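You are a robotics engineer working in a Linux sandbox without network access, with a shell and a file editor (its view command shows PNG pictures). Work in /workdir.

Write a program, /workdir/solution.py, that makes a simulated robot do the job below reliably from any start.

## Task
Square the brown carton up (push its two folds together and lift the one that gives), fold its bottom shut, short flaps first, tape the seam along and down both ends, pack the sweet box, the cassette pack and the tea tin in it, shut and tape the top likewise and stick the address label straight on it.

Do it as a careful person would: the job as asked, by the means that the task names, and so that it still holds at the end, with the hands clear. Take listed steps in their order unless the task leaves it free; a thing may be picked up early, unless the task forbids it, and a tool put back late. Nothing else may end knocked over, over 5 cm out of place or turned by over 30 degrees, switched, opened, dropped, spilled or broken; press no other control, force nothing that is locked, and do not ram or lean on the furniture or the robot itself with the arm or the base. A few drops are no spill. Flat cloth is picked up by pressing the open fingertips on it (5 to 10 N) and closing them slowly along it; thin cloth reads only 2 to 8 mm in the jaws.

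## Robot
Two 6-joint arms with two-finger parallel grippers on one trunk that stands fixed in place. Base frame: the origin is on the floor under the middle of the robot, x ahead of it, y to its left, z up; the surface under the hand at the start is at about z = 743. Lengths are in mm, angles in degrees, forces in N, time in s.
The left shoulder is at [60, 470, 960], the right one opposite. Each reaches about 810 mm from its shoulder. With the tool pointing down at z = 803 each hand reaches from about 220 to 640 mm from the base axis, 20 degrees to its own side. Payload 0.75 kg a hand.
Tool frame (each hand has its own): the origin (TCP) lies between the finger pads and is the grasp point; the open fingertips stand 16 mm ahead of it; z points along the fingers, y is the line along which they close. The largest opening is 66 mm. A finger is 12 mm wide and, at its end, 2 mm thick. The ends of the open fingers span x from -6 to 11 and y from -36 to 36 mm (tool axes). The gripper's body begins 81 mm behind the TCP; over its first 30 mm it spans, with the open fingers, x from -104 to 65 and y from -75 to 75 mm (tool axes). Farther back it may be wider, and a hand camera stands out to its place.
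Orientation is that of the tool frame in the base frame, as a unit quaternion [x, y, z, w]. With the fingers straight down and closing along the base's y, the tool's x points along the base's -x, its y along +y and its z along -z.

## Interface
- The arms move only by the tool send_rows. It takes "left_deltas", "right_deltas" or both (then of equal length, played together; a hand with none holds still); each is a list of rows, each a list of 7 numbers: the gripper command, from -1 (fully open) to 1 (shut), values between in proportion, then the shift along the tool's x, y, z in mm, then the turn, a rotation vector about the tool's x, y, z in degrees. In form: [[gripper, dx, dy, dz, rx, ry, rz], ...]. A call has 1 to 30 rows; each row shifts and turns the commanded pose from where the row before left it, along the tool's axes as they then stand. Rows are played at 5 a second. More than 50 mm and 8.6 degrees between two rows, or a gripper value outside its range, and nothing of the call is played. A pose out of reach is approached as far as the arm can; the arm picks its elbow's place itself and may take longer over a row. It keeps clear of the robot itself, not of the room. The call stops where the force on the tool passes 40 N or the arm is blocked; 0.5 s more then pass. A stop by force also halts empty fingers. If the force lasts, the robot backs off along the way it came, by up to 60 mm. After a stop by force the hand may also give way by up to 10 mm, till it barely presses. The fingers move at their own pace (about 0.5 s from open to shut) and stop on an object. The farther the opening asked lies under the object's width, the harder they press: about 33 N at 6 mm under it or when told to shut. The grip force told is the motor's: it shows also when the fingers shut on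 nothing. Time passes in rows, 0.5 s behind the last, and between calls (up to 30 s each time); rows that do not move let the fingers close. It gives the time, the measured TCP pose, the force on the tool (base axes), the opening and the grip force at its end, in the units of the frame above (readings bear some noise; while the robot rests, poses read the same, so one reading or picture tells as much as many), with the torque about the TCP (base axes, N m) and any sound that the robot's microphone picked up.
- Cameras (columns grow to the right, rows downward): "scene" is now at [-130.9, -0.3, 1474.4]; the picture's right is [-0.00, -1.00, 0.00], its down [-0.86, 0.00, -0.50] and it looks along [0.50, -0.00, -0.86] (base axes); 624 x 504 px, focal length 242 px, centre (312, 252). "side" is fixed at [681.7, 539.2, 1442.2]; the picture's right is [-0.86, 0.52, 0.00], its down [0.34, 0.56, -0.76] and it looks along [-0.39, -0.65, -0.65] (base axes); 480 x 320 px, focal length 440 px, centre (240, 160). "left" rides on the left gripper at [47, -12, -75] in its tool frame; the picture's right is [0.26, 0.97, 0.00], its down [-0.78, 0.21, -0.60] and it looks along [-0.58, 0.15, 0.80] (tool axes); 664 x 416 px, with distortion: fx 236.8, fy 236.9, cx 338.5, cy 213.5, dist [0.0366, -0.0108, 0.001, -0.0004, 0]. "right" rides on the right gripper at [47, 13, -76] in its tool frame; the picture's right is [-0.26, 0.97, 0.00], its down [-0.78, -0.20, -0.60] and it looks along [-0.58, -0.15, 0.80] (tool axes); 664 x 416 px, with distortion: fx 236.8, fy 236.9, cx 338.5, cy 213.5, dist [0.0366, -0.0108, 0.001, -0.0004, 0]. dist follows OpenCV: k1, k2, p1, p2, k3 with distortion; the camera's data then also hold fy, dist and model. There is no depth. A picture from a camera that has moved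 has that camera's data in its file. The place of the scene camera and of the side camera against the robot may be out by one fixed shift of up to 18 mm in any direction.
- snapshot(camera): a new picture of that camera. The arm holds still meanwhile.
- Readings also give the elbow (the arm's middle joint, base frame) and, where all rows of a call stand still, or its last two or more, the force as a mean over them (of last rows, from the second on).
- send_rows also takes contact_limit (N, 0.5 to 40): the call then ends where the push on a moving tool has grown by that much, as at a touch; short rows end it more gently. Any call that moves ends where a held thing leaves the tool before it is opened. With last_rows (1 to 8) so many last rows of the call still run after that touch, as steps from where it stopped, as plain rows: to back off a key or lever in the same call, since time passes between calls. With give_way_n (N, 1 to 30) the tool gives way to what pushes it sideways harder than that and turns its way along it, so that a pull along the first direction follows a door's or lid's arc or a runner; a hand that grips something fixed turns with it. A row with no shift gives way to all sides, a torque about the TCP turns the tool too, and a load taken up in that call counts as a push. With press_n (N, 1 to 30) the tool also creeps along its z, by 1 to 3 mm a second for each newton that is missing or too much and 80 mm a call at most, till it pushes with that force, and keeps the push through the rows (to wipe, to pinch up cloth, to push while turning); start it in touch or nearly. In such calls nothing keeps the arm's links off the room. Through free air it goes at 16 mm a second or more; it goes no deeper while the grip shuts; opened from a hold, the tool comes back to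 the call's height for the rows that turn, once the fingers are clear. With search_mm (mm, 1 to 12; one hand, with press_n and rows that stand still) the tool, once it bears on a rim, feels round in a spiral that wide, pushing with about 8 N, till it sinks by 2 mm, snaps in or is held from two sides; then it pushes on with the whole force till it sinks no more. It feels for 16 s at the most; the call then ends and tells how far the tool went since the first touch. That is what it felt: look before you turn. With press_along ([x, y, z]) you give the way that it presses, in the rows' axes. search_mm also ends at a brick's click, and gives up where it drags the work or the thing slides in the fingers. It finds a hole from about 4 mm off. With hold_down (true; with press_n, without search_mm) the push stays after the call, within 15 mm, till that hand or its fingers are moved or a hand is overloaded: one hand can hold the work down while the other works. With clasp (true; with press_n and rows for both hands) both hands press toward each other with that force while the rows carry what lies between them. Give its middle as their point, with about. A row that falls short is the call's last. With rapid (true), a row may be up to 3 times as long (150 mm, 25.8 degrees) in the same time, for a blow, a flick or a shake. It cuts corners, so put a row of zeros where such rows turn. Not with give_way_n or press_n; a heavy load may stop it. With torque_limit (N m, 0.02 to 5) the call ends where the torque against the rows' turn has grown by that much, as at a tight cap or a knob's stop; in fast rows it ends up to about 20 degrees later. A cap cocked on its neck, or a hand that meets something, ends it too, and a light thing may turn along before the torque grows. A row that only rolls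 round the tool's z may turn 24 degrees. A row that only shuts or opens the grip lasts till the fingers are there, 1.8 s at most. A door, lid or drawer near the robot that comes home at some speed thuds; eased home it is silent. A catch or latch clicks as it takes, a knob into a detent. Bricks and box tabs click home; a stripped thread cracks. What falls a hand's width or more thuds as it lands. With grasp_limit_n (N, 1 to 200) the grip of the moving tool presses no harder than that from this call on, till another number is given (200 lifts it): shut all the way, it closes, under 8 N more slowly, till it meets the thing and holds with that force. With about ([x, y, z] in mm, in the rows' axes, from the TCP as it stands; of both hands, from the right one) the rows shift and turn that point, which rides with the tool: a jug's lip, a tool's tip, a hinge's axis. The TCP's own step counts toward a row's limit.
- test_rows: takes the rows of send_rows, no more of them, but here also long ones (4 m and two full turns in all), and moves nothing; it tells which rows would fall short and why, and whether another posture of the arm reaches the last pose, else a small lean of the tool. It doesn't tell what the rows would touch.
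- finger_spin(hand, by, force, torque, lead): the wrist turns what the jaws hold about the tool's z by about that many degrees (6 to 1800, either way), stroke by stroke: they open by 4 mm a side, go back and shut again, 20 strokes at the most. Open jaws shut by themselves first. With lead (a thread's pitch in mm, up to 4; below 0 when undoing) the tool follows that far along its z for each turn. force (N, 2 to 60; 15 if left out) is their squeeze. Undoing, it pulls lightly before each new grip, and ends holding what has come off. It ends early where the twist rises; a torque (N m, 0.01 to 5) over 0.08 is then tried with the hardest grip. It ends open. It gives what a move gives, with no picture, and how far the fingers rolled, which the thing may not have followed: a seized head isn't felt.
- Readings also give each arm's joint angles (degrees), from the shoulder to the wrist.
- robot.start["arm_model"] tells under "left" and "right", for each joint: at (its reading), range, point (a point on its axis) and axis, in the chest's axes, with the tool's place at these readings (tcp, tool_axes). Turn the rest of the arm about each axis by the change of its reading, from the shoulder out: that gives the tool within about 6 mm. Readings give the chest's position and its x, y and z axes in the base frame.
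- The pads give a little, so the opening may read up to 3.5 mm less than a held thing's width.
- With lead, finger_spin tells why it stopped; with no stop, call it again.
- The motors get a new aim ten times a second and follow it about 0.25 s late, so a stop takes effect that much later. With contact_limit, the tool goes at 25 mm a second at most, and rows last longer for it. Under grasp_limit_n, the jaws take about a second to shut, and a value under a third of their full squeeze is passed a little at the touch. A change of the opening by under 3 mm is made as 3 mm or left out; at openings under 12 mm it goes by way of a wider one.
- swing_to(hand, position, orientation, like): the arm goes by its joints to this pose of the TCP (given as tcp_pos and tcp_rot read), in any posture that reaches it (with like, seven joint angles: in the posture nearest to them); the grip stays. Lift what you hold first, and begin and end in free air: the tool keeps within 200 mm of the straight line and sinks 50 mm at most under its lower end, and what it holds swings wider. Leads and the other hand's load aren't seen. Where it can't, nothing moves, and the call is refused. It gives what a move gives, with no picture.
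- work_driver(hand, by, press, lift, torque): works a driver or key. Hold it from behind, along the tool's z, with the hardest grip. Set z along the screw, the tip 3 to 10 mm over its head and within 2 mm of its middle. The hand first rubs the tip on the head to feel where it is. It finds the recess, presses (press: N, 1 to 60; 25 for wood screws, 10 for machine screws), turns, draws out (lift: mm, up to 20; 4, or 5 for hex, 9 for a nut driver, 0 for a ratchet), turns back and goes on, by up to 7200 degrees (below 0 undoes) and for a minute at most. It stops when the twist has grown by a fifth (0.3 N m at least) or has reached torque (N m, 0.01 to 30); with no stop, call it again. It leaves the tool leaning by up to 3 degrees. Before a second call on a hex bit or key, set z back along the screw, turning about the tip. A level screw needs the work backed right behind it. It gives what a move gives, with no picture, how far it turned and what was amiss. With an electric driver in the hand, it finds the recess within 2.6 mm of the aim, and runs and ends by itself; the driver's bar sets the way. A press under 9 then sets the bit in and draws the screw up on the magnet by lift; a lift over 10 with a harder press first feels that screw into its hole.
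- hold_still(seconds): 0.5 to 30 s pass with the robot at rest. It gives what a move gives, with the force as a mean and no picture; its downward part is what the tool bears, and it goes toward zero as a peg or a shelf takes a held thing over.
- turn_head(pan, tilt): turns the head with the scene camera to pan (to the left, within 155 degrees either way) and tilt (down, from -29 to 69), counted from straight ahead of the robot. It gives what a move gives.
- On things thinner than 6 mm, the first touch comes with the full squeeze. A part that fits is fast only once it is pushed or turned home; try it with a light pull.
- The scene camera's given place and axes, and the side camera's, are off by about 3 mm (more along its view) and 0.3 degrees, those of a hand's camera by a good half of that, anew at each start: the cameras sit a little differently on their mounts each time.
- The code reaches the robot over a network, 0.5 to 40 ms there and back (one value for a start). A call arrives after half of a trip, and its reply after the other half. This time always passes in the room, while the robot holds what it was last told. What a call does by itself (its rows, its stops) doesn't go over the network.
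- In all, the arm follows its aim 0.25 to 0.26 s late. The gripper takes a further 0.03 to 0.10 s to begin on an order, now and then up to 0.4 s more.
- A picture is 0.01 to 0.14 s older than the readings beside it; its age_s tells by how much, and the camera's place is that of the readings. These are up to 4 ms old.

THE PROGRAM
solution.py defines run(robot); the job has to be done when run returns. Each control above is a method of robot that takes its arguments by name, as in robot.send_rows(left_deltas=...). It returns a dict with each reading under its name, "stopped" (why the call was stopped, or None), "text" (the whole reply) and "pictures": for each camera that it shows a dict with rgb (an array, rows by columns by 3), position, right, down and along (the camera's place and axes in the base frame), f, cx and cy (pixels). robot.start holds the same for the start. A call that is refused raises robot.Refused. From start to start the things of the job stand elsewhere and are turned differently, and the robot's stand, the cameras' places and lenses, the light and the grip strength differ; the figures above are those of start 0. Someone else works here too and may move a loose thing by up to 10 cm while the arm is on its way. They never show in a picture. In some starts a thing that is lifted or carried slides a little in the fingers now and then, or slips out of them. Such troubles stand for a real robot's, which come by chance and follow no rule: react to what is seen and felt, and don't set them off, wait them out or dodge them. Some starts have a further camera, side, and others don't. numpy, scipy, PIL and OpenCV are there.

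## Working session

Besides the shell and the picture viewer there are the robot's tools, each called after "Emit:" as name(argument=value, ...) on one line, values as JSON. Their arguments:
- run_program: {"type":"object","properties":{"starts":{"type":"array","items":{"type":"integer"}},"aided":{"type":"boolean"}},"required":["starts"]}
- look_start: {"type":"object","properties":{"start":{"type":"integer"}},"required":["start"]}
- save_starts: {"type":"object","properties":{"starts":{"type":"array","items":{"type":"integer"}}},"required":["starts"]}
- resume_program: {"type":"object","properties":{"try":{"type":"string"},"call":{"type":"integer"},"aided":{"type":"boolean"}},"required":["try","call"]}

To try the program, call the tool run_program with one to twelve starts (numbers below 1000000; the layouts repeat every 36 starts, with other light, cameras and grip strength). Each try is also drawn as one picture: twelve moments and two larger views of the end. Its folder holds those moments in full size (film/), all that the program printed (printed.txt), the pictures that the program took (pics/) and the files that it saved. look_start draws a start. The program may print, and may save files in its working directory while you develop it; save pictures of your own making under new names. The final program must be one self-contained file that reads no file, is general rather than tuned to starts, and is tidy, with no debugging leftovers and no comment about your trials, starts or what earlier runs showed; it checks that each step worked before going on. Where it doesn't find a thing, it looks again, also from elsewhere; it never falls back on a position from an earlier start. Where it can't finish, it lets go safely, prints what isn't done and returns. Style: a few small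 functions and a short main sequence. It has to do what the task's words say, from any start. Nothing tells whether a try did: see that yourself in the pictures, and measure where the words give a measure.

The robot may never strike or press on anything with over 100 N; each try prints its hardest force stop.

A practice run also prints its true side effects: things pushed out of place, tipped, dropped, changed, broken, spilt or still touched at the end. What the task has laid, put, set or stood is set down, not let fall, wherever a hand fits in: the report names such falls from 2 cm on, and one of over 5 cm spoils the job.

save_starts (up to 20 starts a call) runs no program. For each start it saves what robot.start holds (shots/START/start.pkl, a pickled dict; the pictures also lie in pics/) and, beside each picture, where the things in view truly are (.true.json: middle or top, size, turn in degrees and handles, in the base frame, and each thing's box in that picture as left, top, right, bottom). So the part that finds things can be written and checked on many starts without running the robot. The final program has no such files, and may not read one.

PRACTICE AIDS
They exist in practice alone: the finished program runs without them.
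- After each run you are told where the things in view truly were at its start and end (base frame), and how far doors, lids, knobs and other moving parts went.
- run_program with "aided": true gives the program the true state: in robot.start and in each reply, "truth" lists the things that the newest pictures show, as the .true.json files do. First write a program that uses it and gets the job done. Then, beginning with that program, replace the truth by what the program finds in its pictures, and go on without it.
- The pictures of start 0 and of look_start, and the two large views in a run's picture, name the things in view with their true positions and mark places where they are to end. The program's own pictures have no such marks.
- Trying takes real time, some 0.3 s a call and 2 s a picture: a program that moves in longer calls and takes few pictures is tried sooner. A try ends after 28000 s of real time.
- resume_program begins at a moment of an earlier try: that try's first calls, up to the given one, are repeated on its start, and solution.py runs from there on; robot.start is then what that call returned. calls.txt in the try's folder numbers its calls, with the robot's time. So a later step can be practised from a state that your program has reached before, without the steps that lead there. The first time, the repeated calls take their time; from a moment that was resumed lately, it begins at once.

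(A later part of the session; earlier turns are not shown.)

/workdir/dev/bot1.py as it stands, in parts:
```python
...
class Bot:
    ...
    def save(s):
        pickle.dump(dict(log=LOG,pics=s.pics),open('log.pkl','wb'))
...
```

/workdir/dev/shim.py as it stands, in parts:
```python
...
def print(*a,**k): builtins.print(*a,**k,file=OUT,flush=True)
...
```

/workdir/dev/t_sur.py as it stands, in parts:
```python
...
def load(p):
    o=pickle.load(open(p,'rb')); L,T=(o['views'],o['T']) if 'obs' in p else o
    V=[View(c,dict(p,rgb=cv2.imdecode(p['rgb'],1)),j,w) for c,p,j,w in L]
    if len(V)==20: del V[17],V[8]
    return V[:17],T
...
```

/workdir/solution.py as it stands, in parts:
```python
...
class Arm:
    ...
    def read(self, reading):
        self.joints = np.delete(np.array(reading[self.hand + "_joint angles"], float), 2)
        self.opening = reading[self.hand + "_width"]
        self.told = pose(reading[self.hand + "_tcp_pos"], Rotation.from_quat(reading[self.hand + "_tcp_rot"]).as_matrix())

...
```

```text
start 445: the program ran to its end; ended at 1108 s after 565 calls; force stops 0; side effects: none; picture: runs/142_start445/film.png
truly, at the start (base frame, mm): brown carton middle [332.0, -193.0, 741.0], turned -107.0 degrees; sweet box middle [366.0, -6.0, 757.0], turned 13.0 degrees; brown carton inside top [286.0, -180.0, 818.0], turned -107.0 degrees; cassette pack middle [339.0, 135.0, 774.0], turned 70.0 degrees; tea tin middle [427.0, 115.0, 774.0], turned 69.0 degrees; address label middle [567.0, 66.0, 814.0], turned -102.0 degrees; brown carton left wall middle [342.0, -160.0, 748.0], turned to 2.0 degrees (shut 90.0, open 0.0); brown carton left top flap middle [425.0, -185.0, 748.0], turned to 0.0 degrees (shut 90.0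, open 0.0); brown carton front top flap middle [419.0, -220.0, 741.0], turned to 0.0 degrees (shut 90.0, open 0.0); brown carton left bottom flap middle [258.0, -134.0, 748.0], turned to 0.0 degrees (shut 90.0, open 0.0); brown carton front bottom flap middle [244.0, -167.0, 741.0], turned to 0.0 degrees (shut 90.0, open 0.0); brown carton back wall middle [288.0, -337.0, 750.0], turned to 178.0 degrees (shut 90.0, open 0.0); brown carton back top flap middle [376.0, -363.0, 750.0], turned to 0.0 degrees (shut 90.0, open 0.0); brown carton back bottom flap middle [201.0, -311.0, 750.0], turned to 0.0 degrees (shut 90.0, open 0.0); label feeder middle [604.0, 58.0, 777.0], turned -102.0 degrees; red tape gun middle [373.0, -541.0, 768.0], turned 4.0 degrees
truly, at the end (base frame, mm): brown carton middle [455.0, -58.0, 794.0], turned -39.0 degrees; sweet box middle [401.0, -84.0, 764.0], turned 148.0 degrees; brown carton inside top [407.0, -117.0, 747.0], turned -39.0 degrees; cassette pack middle [366.0, -119.0, 781.0], turned 150.0 degrees; tea tin middle [449.0, -176.0, 781.0], turned 28.0 degrees; address label middle [437.0, -92.0, 849.0], turned -129.0 degrees; red tape gun middle [372.0, -542.0, 768.0], turned 4.0 degrees; brown carton back top flap middle [380.0, -146.0, 847.0], turned to 90.2 degrees (shut 90.0, open 0.0); brown carton back wall middle [356.0, -175.0, 794.0], turned to 89.2 degrees (shut 90.0, open 0.0); brown carton right top flap middle [463.0, -162.0, 843.0], turned to 90.0 degrees (shut 90.0, open 0.0)
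truly, parts that move: brown carton left wall turns from 90 (shut) to 0 (open) degrees: 2 at the start, 2 to 135 on the way, 90.8 at the end; brown carton left top flap turns from 90 (shut) to 0 (open) degrees: 0 at the start, 0 to 92.9 on the way, 90 at the end; brown carton front top flap turns from 90 (shut) to 0 (open) degrees: 0 at the start, -91.4 to 90.3 on the way, 90.3 at the end; brown carton left bottom flap turns from 90 (shut) to 0 (open) degrees: 0 at the start, 0 to 160.4 on the way, 89.7 at the end; brown carton front bottom flap turns from 90 (shut) to 0 (open) degrees: 0 at the start, 0 to 91 on the way, 90 at the end; brown carton back wall turns from 90 (shut) to 0 (open) degrees: 178 at the start, 45 to 178 on the way, 89.2 at the end; brown carton back top flap turns from 90 (shut) to 0 (open) degrees: 0 at the start, -101.1 to 90.3 on the way, 90.2 at the end; brown carton back bottom flap turns from 90 (shut) to 0 (open) degrees: 0 at the start, 0 to 91 on the way, 90 at the end

start 446: the program ran to its end; ended at 1050 s after 544 calls; force stops 0; side effects: none; picture: runs/142_start446/film.png
truly, at the start (base frame, mm): brown carton middle [431.0, -115.0, 749.0], turned -92.0 degrees; sweet box middle [471.0, 138.0, 765.0], turned -170.0 degrees; brown carton inside top [384.0, -113.0, 826.0], turned -92.0 degrees; cassette pack middle [528.0, 232.0, 782.0], turned -171.0 degrees; tea tin middle [445.0, 388.0, 782.0], turned 58.0 degrees; address label middle [675.0, 225.0, 822.0], turned -112.0 degrees; brown carton left bottom flap middle [345.0, -76.0, 755.0], turned to 0.0 degrees (shut 90.0, open 0.0); brown carton front bottom flap middle [340.0, -111.0, 749.0], turned to 0.0 degrees (shut 90.0, open 0.0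); brown carton left wall middle [432.0, -79.0, 755.0], turned to 2.0 degrees (shut 90.0, open 0.0); brown carton back bottom flap middle [334.0, -261.0, 758.0], turned to 0.0 degrees (shut 90.0, open 0.0); brown carton back wall middle [425.0, -264.0, 758.0], turned to 178.0 degrees (shut 90.0, open 0.0); brown carton left top flap middle [520.0, -83.0, 755.0], turned to 0.0 degrees (shut 90.0, open 0.0); brown carton front top flap middle [522.0, -118.0, 749.0], turned to 0.0 degrees (shut 90.0, open 0.0); brown carton back top flap middle [517.0, -268.0, 758.0], turned to 0.0 degrees (shut 90.0, open 0.0)
truly, at the end (base frame, mm): sweet box middle [441.0, -87.0, 772.0], turned 148.0 degrees; brown carton inside top [447.0, -122.0, 755.0], turned -41.0 degrees; cassette pack middle [406.0, -123.0, 789.0], turned 146.0 degrees; tea tin middle [490.0, -179.0, 789.0], turned 23.0 degrees; address label middle [432.0, -145.0, 857.0], turned -128.0 degrees; red tape gun middle [541.0, -456.0, 776.0], turned 1.0 degrees; brown carton back wall middle [396.0, -180.0, 802.0], turned to 89.9 degrees (shut 90.0, open 0.0); brown carton back top flap middle [421.0, -151.0, 855.0], turned to 90.2 degrees (shut 90.0, open 0.0); brown carton right top flap middle [503.0, -170.0, 851.0], turned to 89.9 degrees (shut 90.0, open 0.0)
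truly, parts that move: brown carton left bottom flap turns from 90 (shut) to 0 (open) degrees: 0 at the start, 0 to 161.3 on the way, 89.7 at the end; brown carton front bottom flap turns from 90 (shut) to 0 (open) degrees: 0 at the start, 0 to 90.6 on the way, 90 at the end; brown carton left wall turns from 90 (shut) to 0 (open) degrees: 2 at the start, 2 to 135 on the way, 90.1 at the end; brown carton back bottom flap turns from 90 (shut) to 0 (open) degrees: 0 at the start, 0 to 90.5 on the way, 90 at the end; brown carton back wall turns from 90 (shut) to 0 (open) degrees: 178 at the start, 45 to 178 on the way, 89.9 at the end; brown carton left top flap turns from 90 (shut) to 0 (open) degrees: 0 at the start, -0.5 to 93.9 on the way, 89.9 at the end; brown carton front top flap turns from 90 (shut) to 0 (open) degrees: 0 at the start, -91.2 to 90.3 on the way, 90.2 at the end; brown carton back top flap turns from 90 (shut) to 0 (open) degrees: 0 at the start, -99.9 to 90.3 on the way, 90.2 at the end
```

```bash
cd /workdir; for d in runs/142_start*; do echo "$(basename $d): $(cat $d/printed.txt 2>/dev/null)"; done; cat > /tmp/m.py <<'E'
from PIL import Image,ImageDraw
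import glob
W=Image.new('RGB',(4*440,3*360))
for k,d in enumerate(sorted(glob.glob('/workdir/runs/142_start*'))):
    im=Image.open(sorted(glob.glob(d+'/film/11_*'))[0]).convert('RGB'); s=im.width/624
    im=im.crop([int(v*s) for v in (240,160,405,295)]).resize((440,360),Image.LANCZOS); ImageDraw.Draw(im).text((3,3),d[-3:],fill=(0,0,255)); W.paste(im,(k%4*440,k//4*360))
W.save('/workdir/v/a.png')
E
timeout 60 python3 /tmp/m.py
```

```text
142_start435: 
142_start436: 
142_start437: 
142_start438: 
142_start439: 
142_start440: 
142_start441: 
142_start442: 
142_start443: 
142_start444: 
142_start445: 
142_start446: 
```

View /workdir/v/a.png

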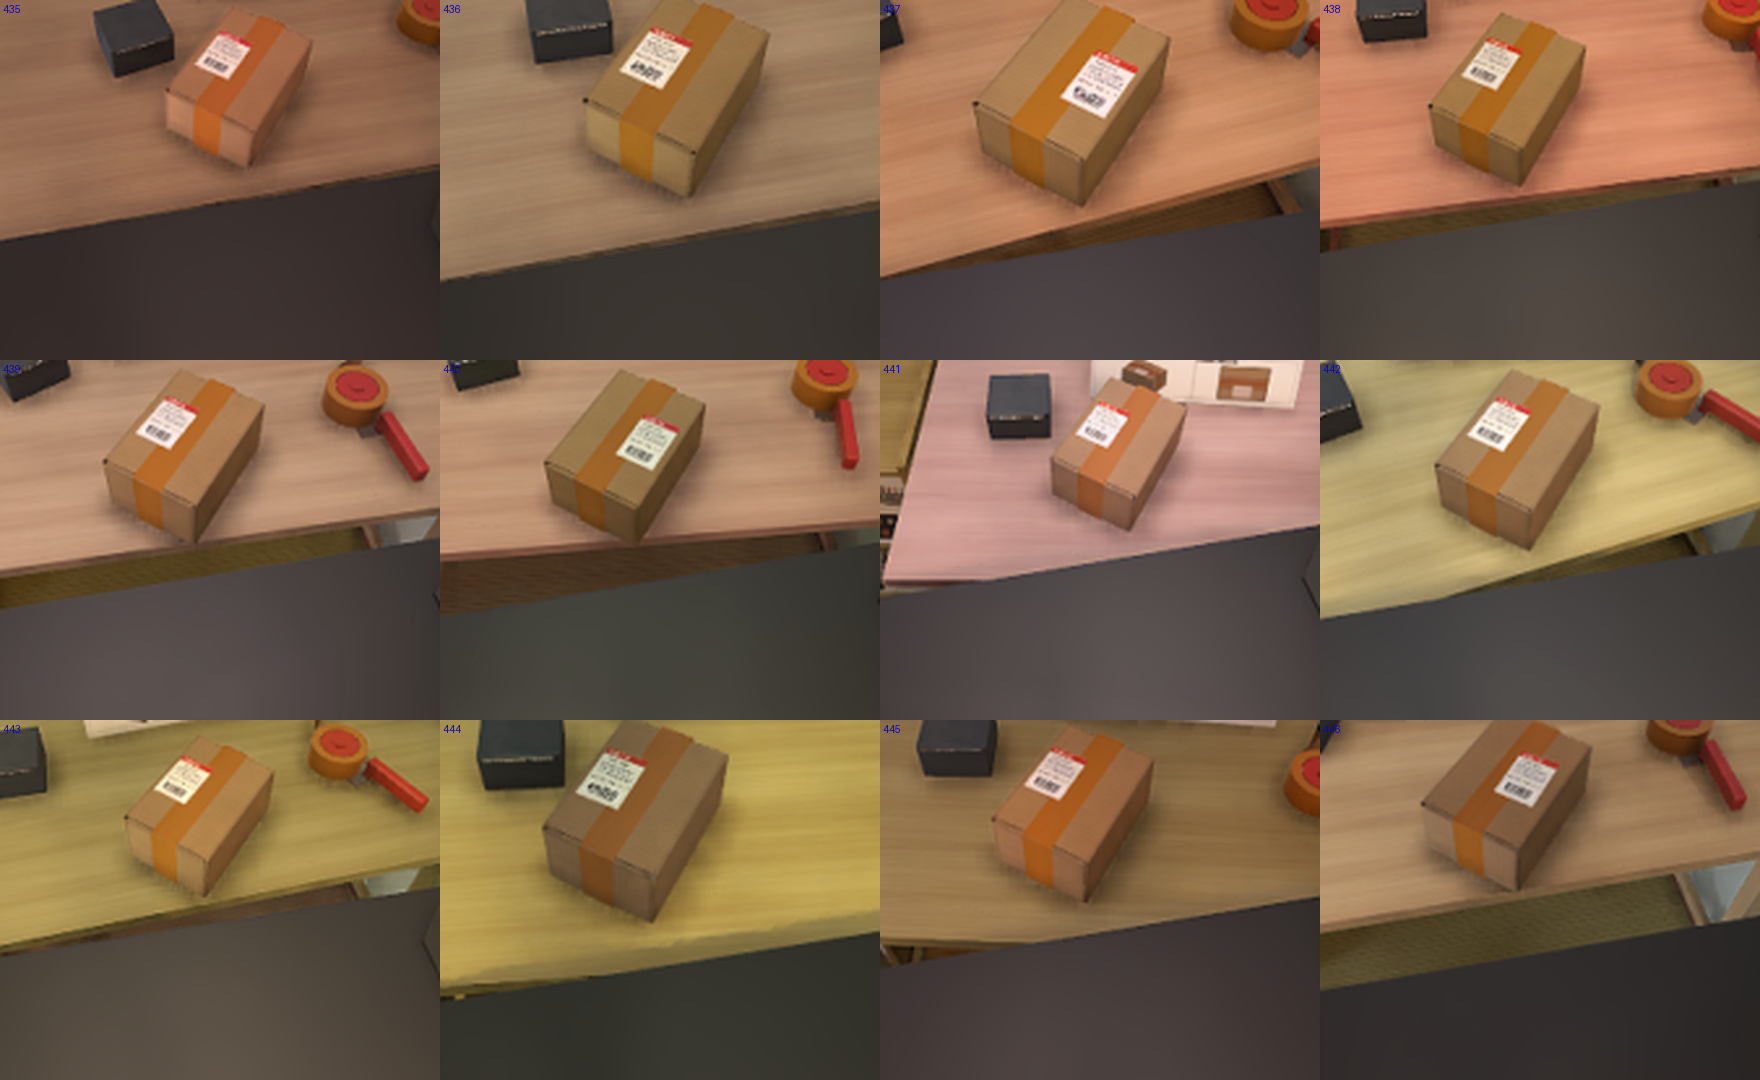

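```bash
cd /workdir && grep -n -A8 "^def look_paths" src/p6_ways.py | cut -c1-170; cat > /tmp/m.py <<'E'
from PIL import Image,ImageDraw
import glob,json,numpy as np,re
W=Image.new('RGB',(8*240,6*200))
for k,d in enumerate(sorted(glob.glob('/workdir/runs/142_start*'))):
    P=sorted(glob.glob(d+'/pics/*.png'))[4:]; P=[p for p in P if not p.endswith('side.png')]; seq=''.join(p.split('_')[-1][0] for p in P)
    # searches: scene (+left) +right, then two glances
    print(d[-3:],len(seq),[P[m.start()].split('/')[-1][:3] for m in re.finditer('sl?r(rr(?!r*s[^lr])|ll)s',seq)],end=' | ')
    # the look at the tape follows the gun's return: rs (feel) sr (locate) slr
    looks=[]
    for m in re.finditer('(?=slr)',seq):
        i=m.start(); L,R=(json.load(open(p[:-3]+'json')) for p in P[i+1:i+3]); gap=np.subtract(L['position'],R['position'])
        if seq[i-1]=='r' and seq[i-2]=='s' and i>60 and np.hypot(*gap[:2])>380 and gap[0]*gap[1]<0 and abs(gap[0])>200: looks.append(i)
    print([P[i].split('/')[-1][:3] for i in looks])
    for j,i in enumerate(looks[:1]+looks[-1:]):
        for c in (1,2):
            im=Image.open(P[i+c]).convert('RGB').crop((122,0,554,360)).resize((240,200),Image.LANCZOS); ImageDraw.Draw(im).text((3,3),d[-3:]+' '+P[i+c].split('/')[-1][:5],fill=(0,255,255)); W.paste(im,((k%2*4+2*j+c-1)*240,k//2*200))
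W.save('/workdir/v/a.png')
E
timeout 100 python3 /tmp/m.py
```

```text
252:def look_paths(B, hand):
253-    """Look at an end wall."""
254-    for lean, turned in itertools.product((15, 30, 0), (0, -25, 25, -45, 45)):
255-        R = pointing(90 - 90 * SIDE[hand] + turned, lean)
256-        yield {"at": [touch(B, (-SIDE[hand] * END, 0, LID + 10) + 75 * np.cross(UP, R[:, 1]), R, width=66)]}
257-
258-
259-def glance_paths(place, azimuth):
260-    """Look at a place from some way off."""
435 209 [] | ['297', '431', '528']
436 211 [] | ['290', '424', '515']
437 203 [] | ['317', '450', '535']
438 248 ['517', '578', '599', '623'] | ['315', '449']
439 219 [] | ['302', '435', '547']
440 203 [] | ['285', '417', '504']
441 214 [] | ['302', '435', '529']
442 207 [] | ['305', '437', '532']
443 217 ['124', '150'] | ['202', '340', '474', '559']
444 218 [] | ['312', '446', '543']
445 216 [] | ['326', '458', '540']
446 207 [] | ['305', '437', '522', '567']
```

View /workdir/v/a.png

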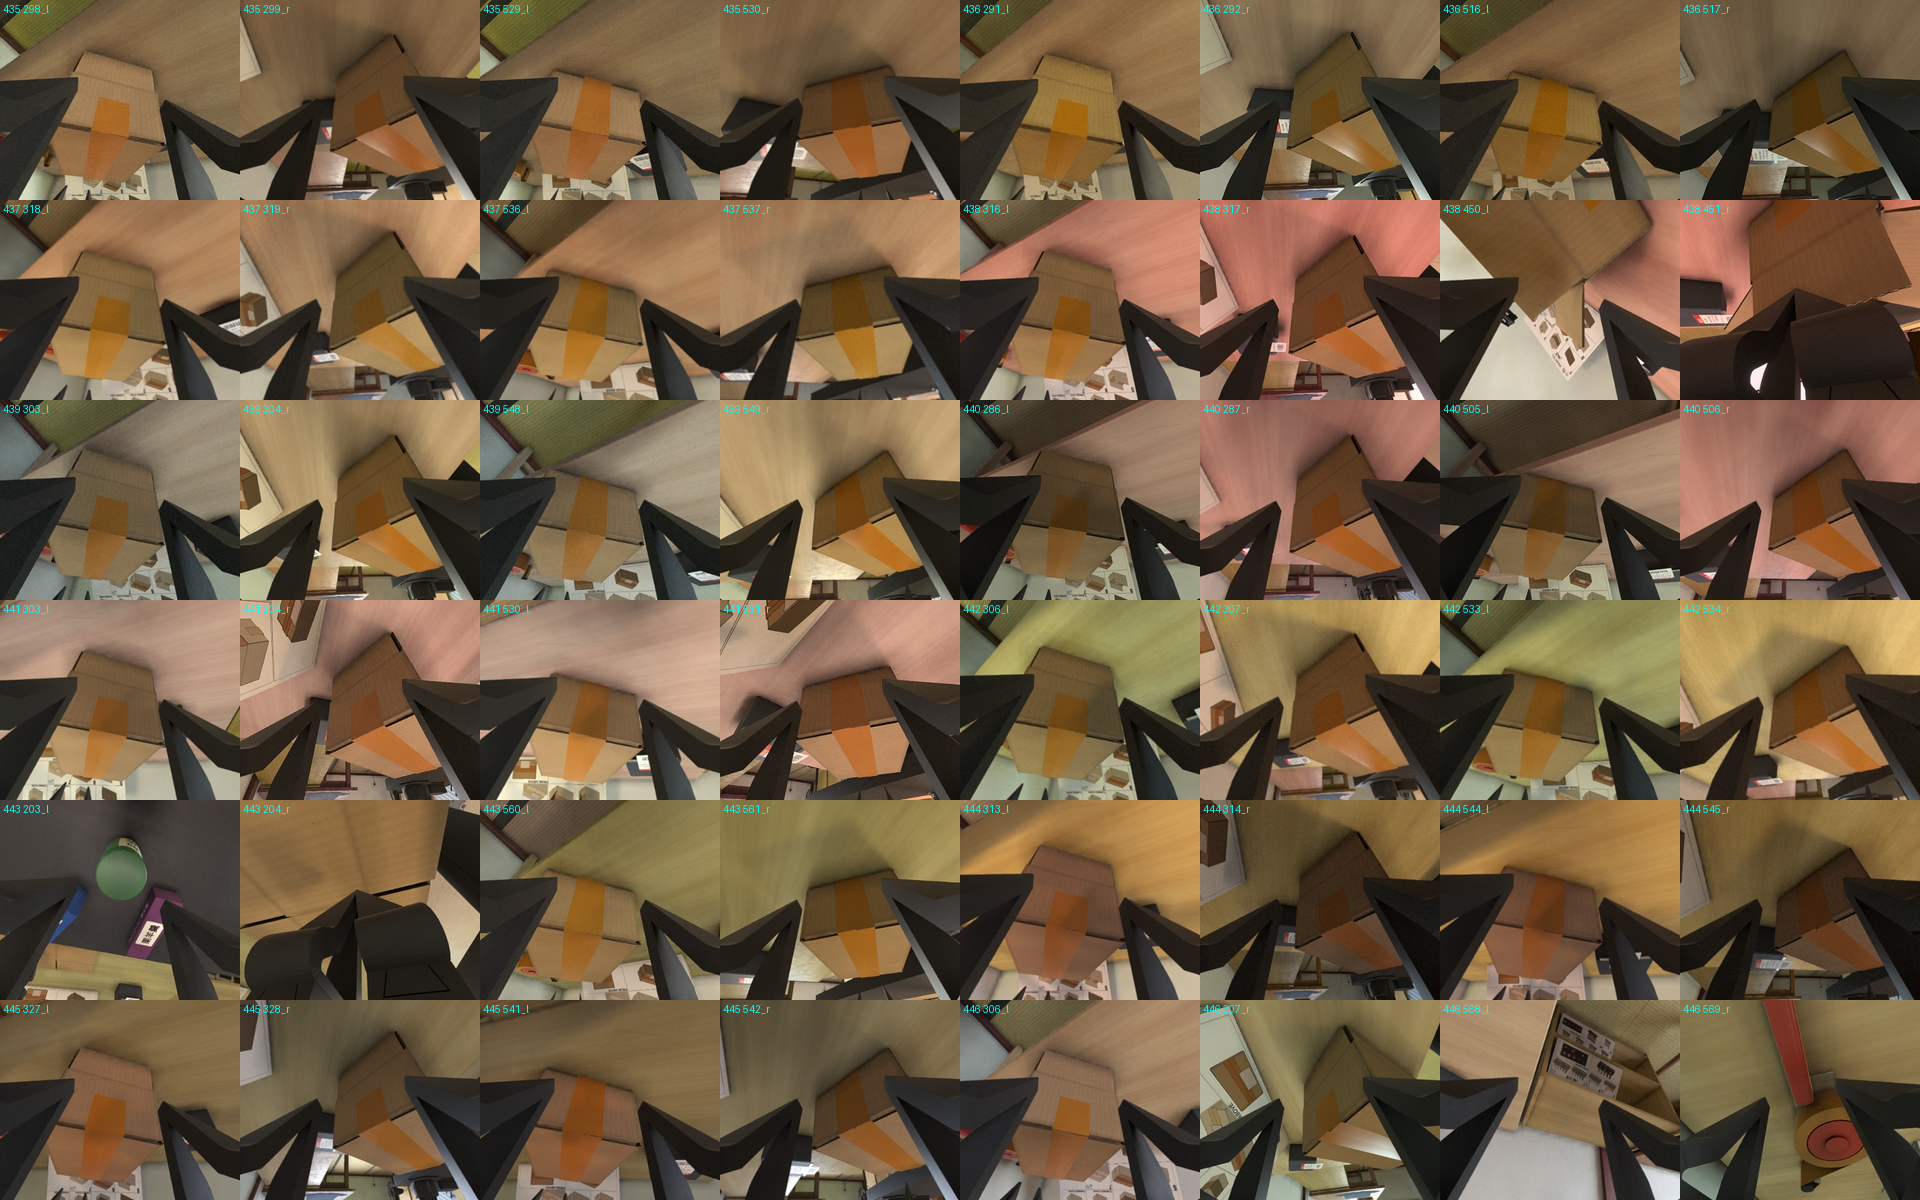

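```bash
cd /workdir && L(){ ls runs/142_start$1/pics | grep png | sort -n | awk -F_ -v a=$2 -v b=$3 '$1>=a && $1<=b' | sed 's/.png//; s/_scene/s/; s/_right/r/; s/_left/l/' | tr '\n' ' '; echo; }; L 438 500 720; L 443 110 165; L 443 455 476; cat > /tmp/m.py <<'E'
from PIL import Image,ImageDraw
import glob,re
def g(s,n): return glob.glob(f'/workdir/runs/142_start{s}/pics/{n:03d}_*.png')[0]
P=[p for p in sorted(glob.glob('/workdir/runs/142_start438/pics/*.png')) if int(p.split('/')[-1][:3])>628]; seq=''.join(p.split('_')[-1][0] for p in P); i=seq.index('slr')
Q=[p for p in sorted(glob.glob('/workdir/runs/142_start443/pics/*right.png')) if int(p.split('/')[-1][:3])<474]
F=[P[i+1],P[i+2],g(443,341),g(443,342),g(446,523),g(446,524),Q[-1],g(443,124),g(443,150),*[g(438,n) for n in(517,578,599,623)]]
W=Image.new('RGB',(5*380,3*310))
for k,p in enumerate(F):
    im=Image.open(p).convert('RGB').crop((122,0,554,352) if 'scene' not in p else (120,90,560,450)).resize((380,310),Image.LANCZOS); ImageDraw.Draw(im).text((3,3),p.split('/')[-3][-3:]+' '+p.split('/')[-1][:5],fill=(0,155,255)); W.paste(im,(k%5*380,k//5*310))
W.save('/workdir/v/a.png')
E
timeout 100 python3 /tmp/m.py
```

```text
501s 502r 505r 506s 517s 518r 520r 522r 525s 526r 532s 533l 534r 537s 538r 541r 542s 551s 552r 553r 554s 578s 579r 581r 583r 586s 587r 589s 590r 599s 600r 602r 604r 610s 611r 623s 624r 626r 628r 631s 632r 638s 639l 640r 647s 648l 649r 654s 655l 661s 662l 677s 678l 679r 683s 684r 687s 688r 694s 695l 696r 
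110l 113l 114s 124s 125l 126r 129l 132l 135s 136l 139l 140s 150s 151l 152r 155l 157l 161s 162l 165l 
455s 458s 459r 460r 461s 465s 466r 474s 475l 476r 
```

View /workdir/v/a.png

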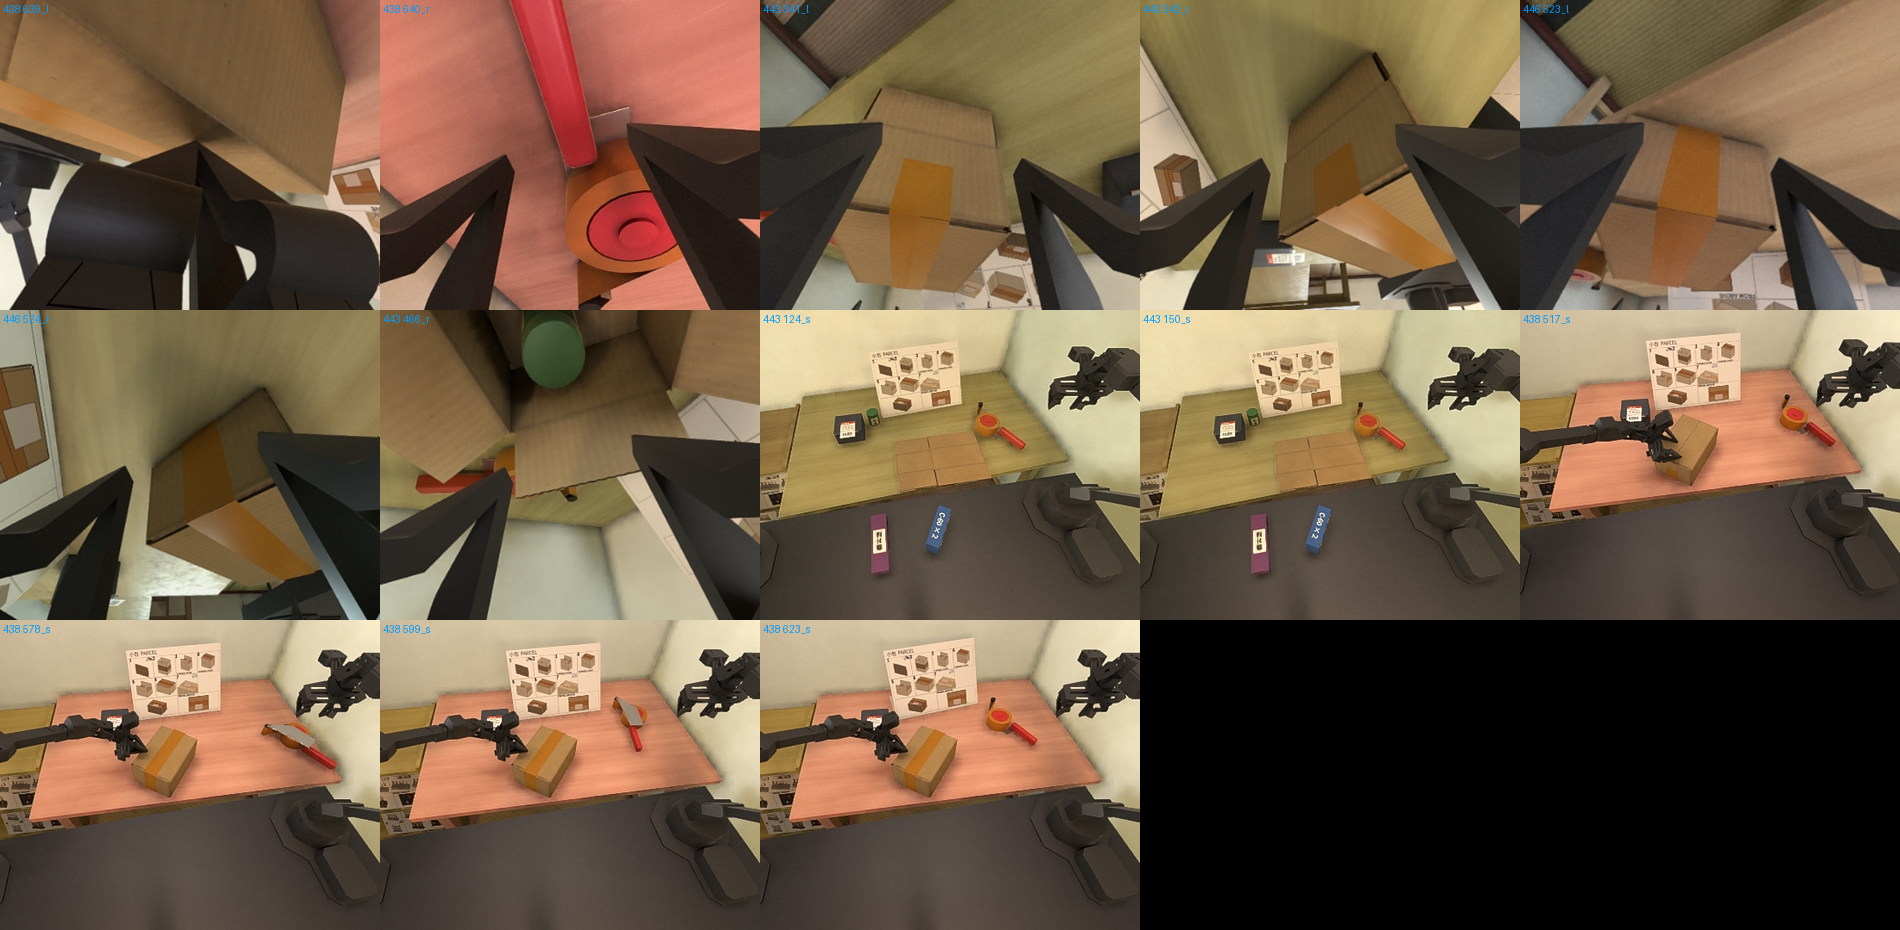

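```bash
cd /workdir && cmp solution.py bak/final142.py && echo same && wc -l solution.py && python3 -c "import ast;ast.parse(open('solution.py').read());print('parses')" && grep -nE "open\(|pickle|np\.load|imread|imwrite|truth|\.save\(" solution.py | head -20; ls runs/142_start438/pics | tail -40
```

```text
same
1979 solution.py
parses
638_scene.json
638_scene.png
639_left.json
639_left.png
640_right.json
640_right.png
647_scene.json
647_scene.png
648_left.json
648_left.png
649_right.json
649_right.png
654_scene.json
654_scene.png
655_left.json
655_left.png
661_scene.json
661_scene.png
662_left.json
662_left.png
677_scene.json
677_scene.png
678_left.json
678_left.png
679_right.json
679_right.png
683_scene.json
683_scene.png
684_right.json
684_right.png
687_scene.json
687_scene.png
688_right.json
688_right.png
694_scene.json
694_scene.png
695_left.json
695_left.png
696_right.json
696_right.png
```

```bash
cd /workdir && timeout 60 python3 -c "
from PIL import Image
a=Image.open('runs/142_start438/pics/648_left.png').convert('RGB');b=Image.open('runs/142_start438/pics/649_right.png').convert('RGB')
m=Image.new('RGB',(a.width+b.width,max(a.height,b.height)));m.paste(a,(0,0));m.paste(b,(a.width,0));m.save('/tmp/m438_ends.png');print(m.size)"
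```

```text
(1328, 416)
```

View /tmp/m438_ends.png

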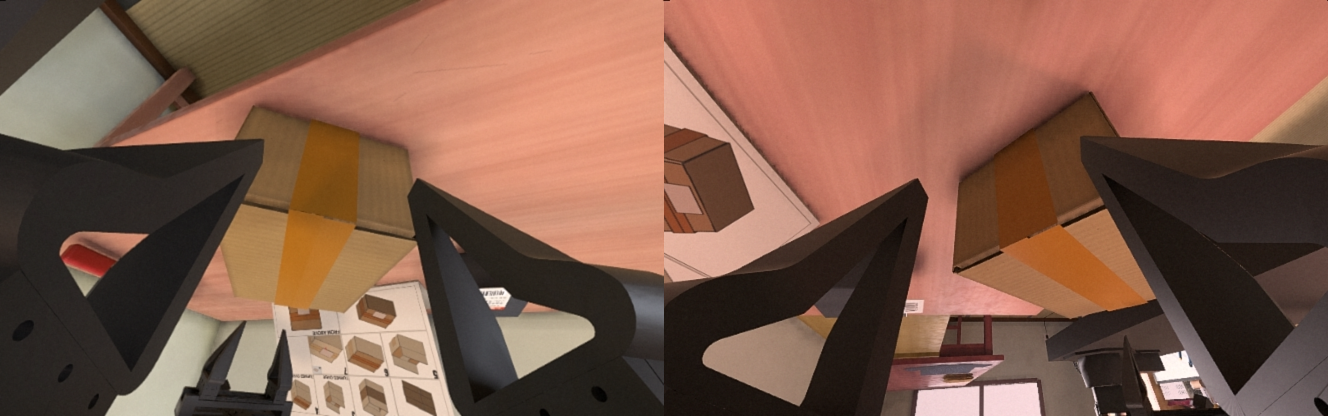

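```bash
cd /workdir && grep -nE "#" solution.py | grep -iE "start [0-9]|run [0-9]|trial|tried|earlier run|debug|TODO|XXX" | head; grep -nE "print\(" solution.py | head -20; tail -45 solution.py
```

```text
1976:            print(f"Not done well: {purpose} ({flaw}).")
1978:            print(f"Not done: {purpose}, and all that follows it ({failure}).")
                    raise
                if isinstance(failure, Lost):
                    self.recover(failure.name, hands)


# ---------------------------------------------------------------- the job


def sequence(job):
    """The steps in their order: what each is for, and how it is done."""
    yield "finding the things", job.cell.survey
    plan = Plan(job.cell)
    for _ in range(len(GOODS) + 1):
        yield "making room", job.shelve
    yield "making room", job.shove_gun, plan.gun
    yield "making room", job.nudge_feeder, plan.feeder
    yield "making room", job.drag, plan.square
    yield "squaring the carton", job.square
    yield "standing it up", job.roll, plan.square, False
    yield "shutting its bottom", job.tuck, plan.square
    yield "taping its bottom", job.tape, plan.tape, plan.gun
    yield "turning it over", job.slide, plan.square
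    yield "turning it over", job.roll, plan.square, True
    yield "spreading its flaps", job.bend, plan.tape, flare_paths, LONG, -60
    for name in GOODS:
        yield f"packing the {name}", job.pack, plan.tape, name
    yield "shutting its top", job.bend, plan.tape, shut_paths, [*SHORT, FAR], (88, 88, 40)
    yield "taping its top", job.tape, plan.tape, plan.gun
    yield "labelling it", job.slide, plan.label_place()
    yield "labelling it", job.label, plan
    yield "labelling it", job.check_label
    yield "putting the tape gun back", job.stow_gun, plan.home["tape gun"]
    yield "taking the hands away", job.park, *SIDE


def run(robot):
    job = Job(robot)
    for purpose, *step in sequence(job):
        try:
            job.attempt(SIDE, *step)
        except Flawed as flaw:
            print(f"Not done well: {purpose} ({flaw}).")
        except Failed as failure:
            print(f"Not done: {purpose}, and all that follows it ({failure}).")
            return
```

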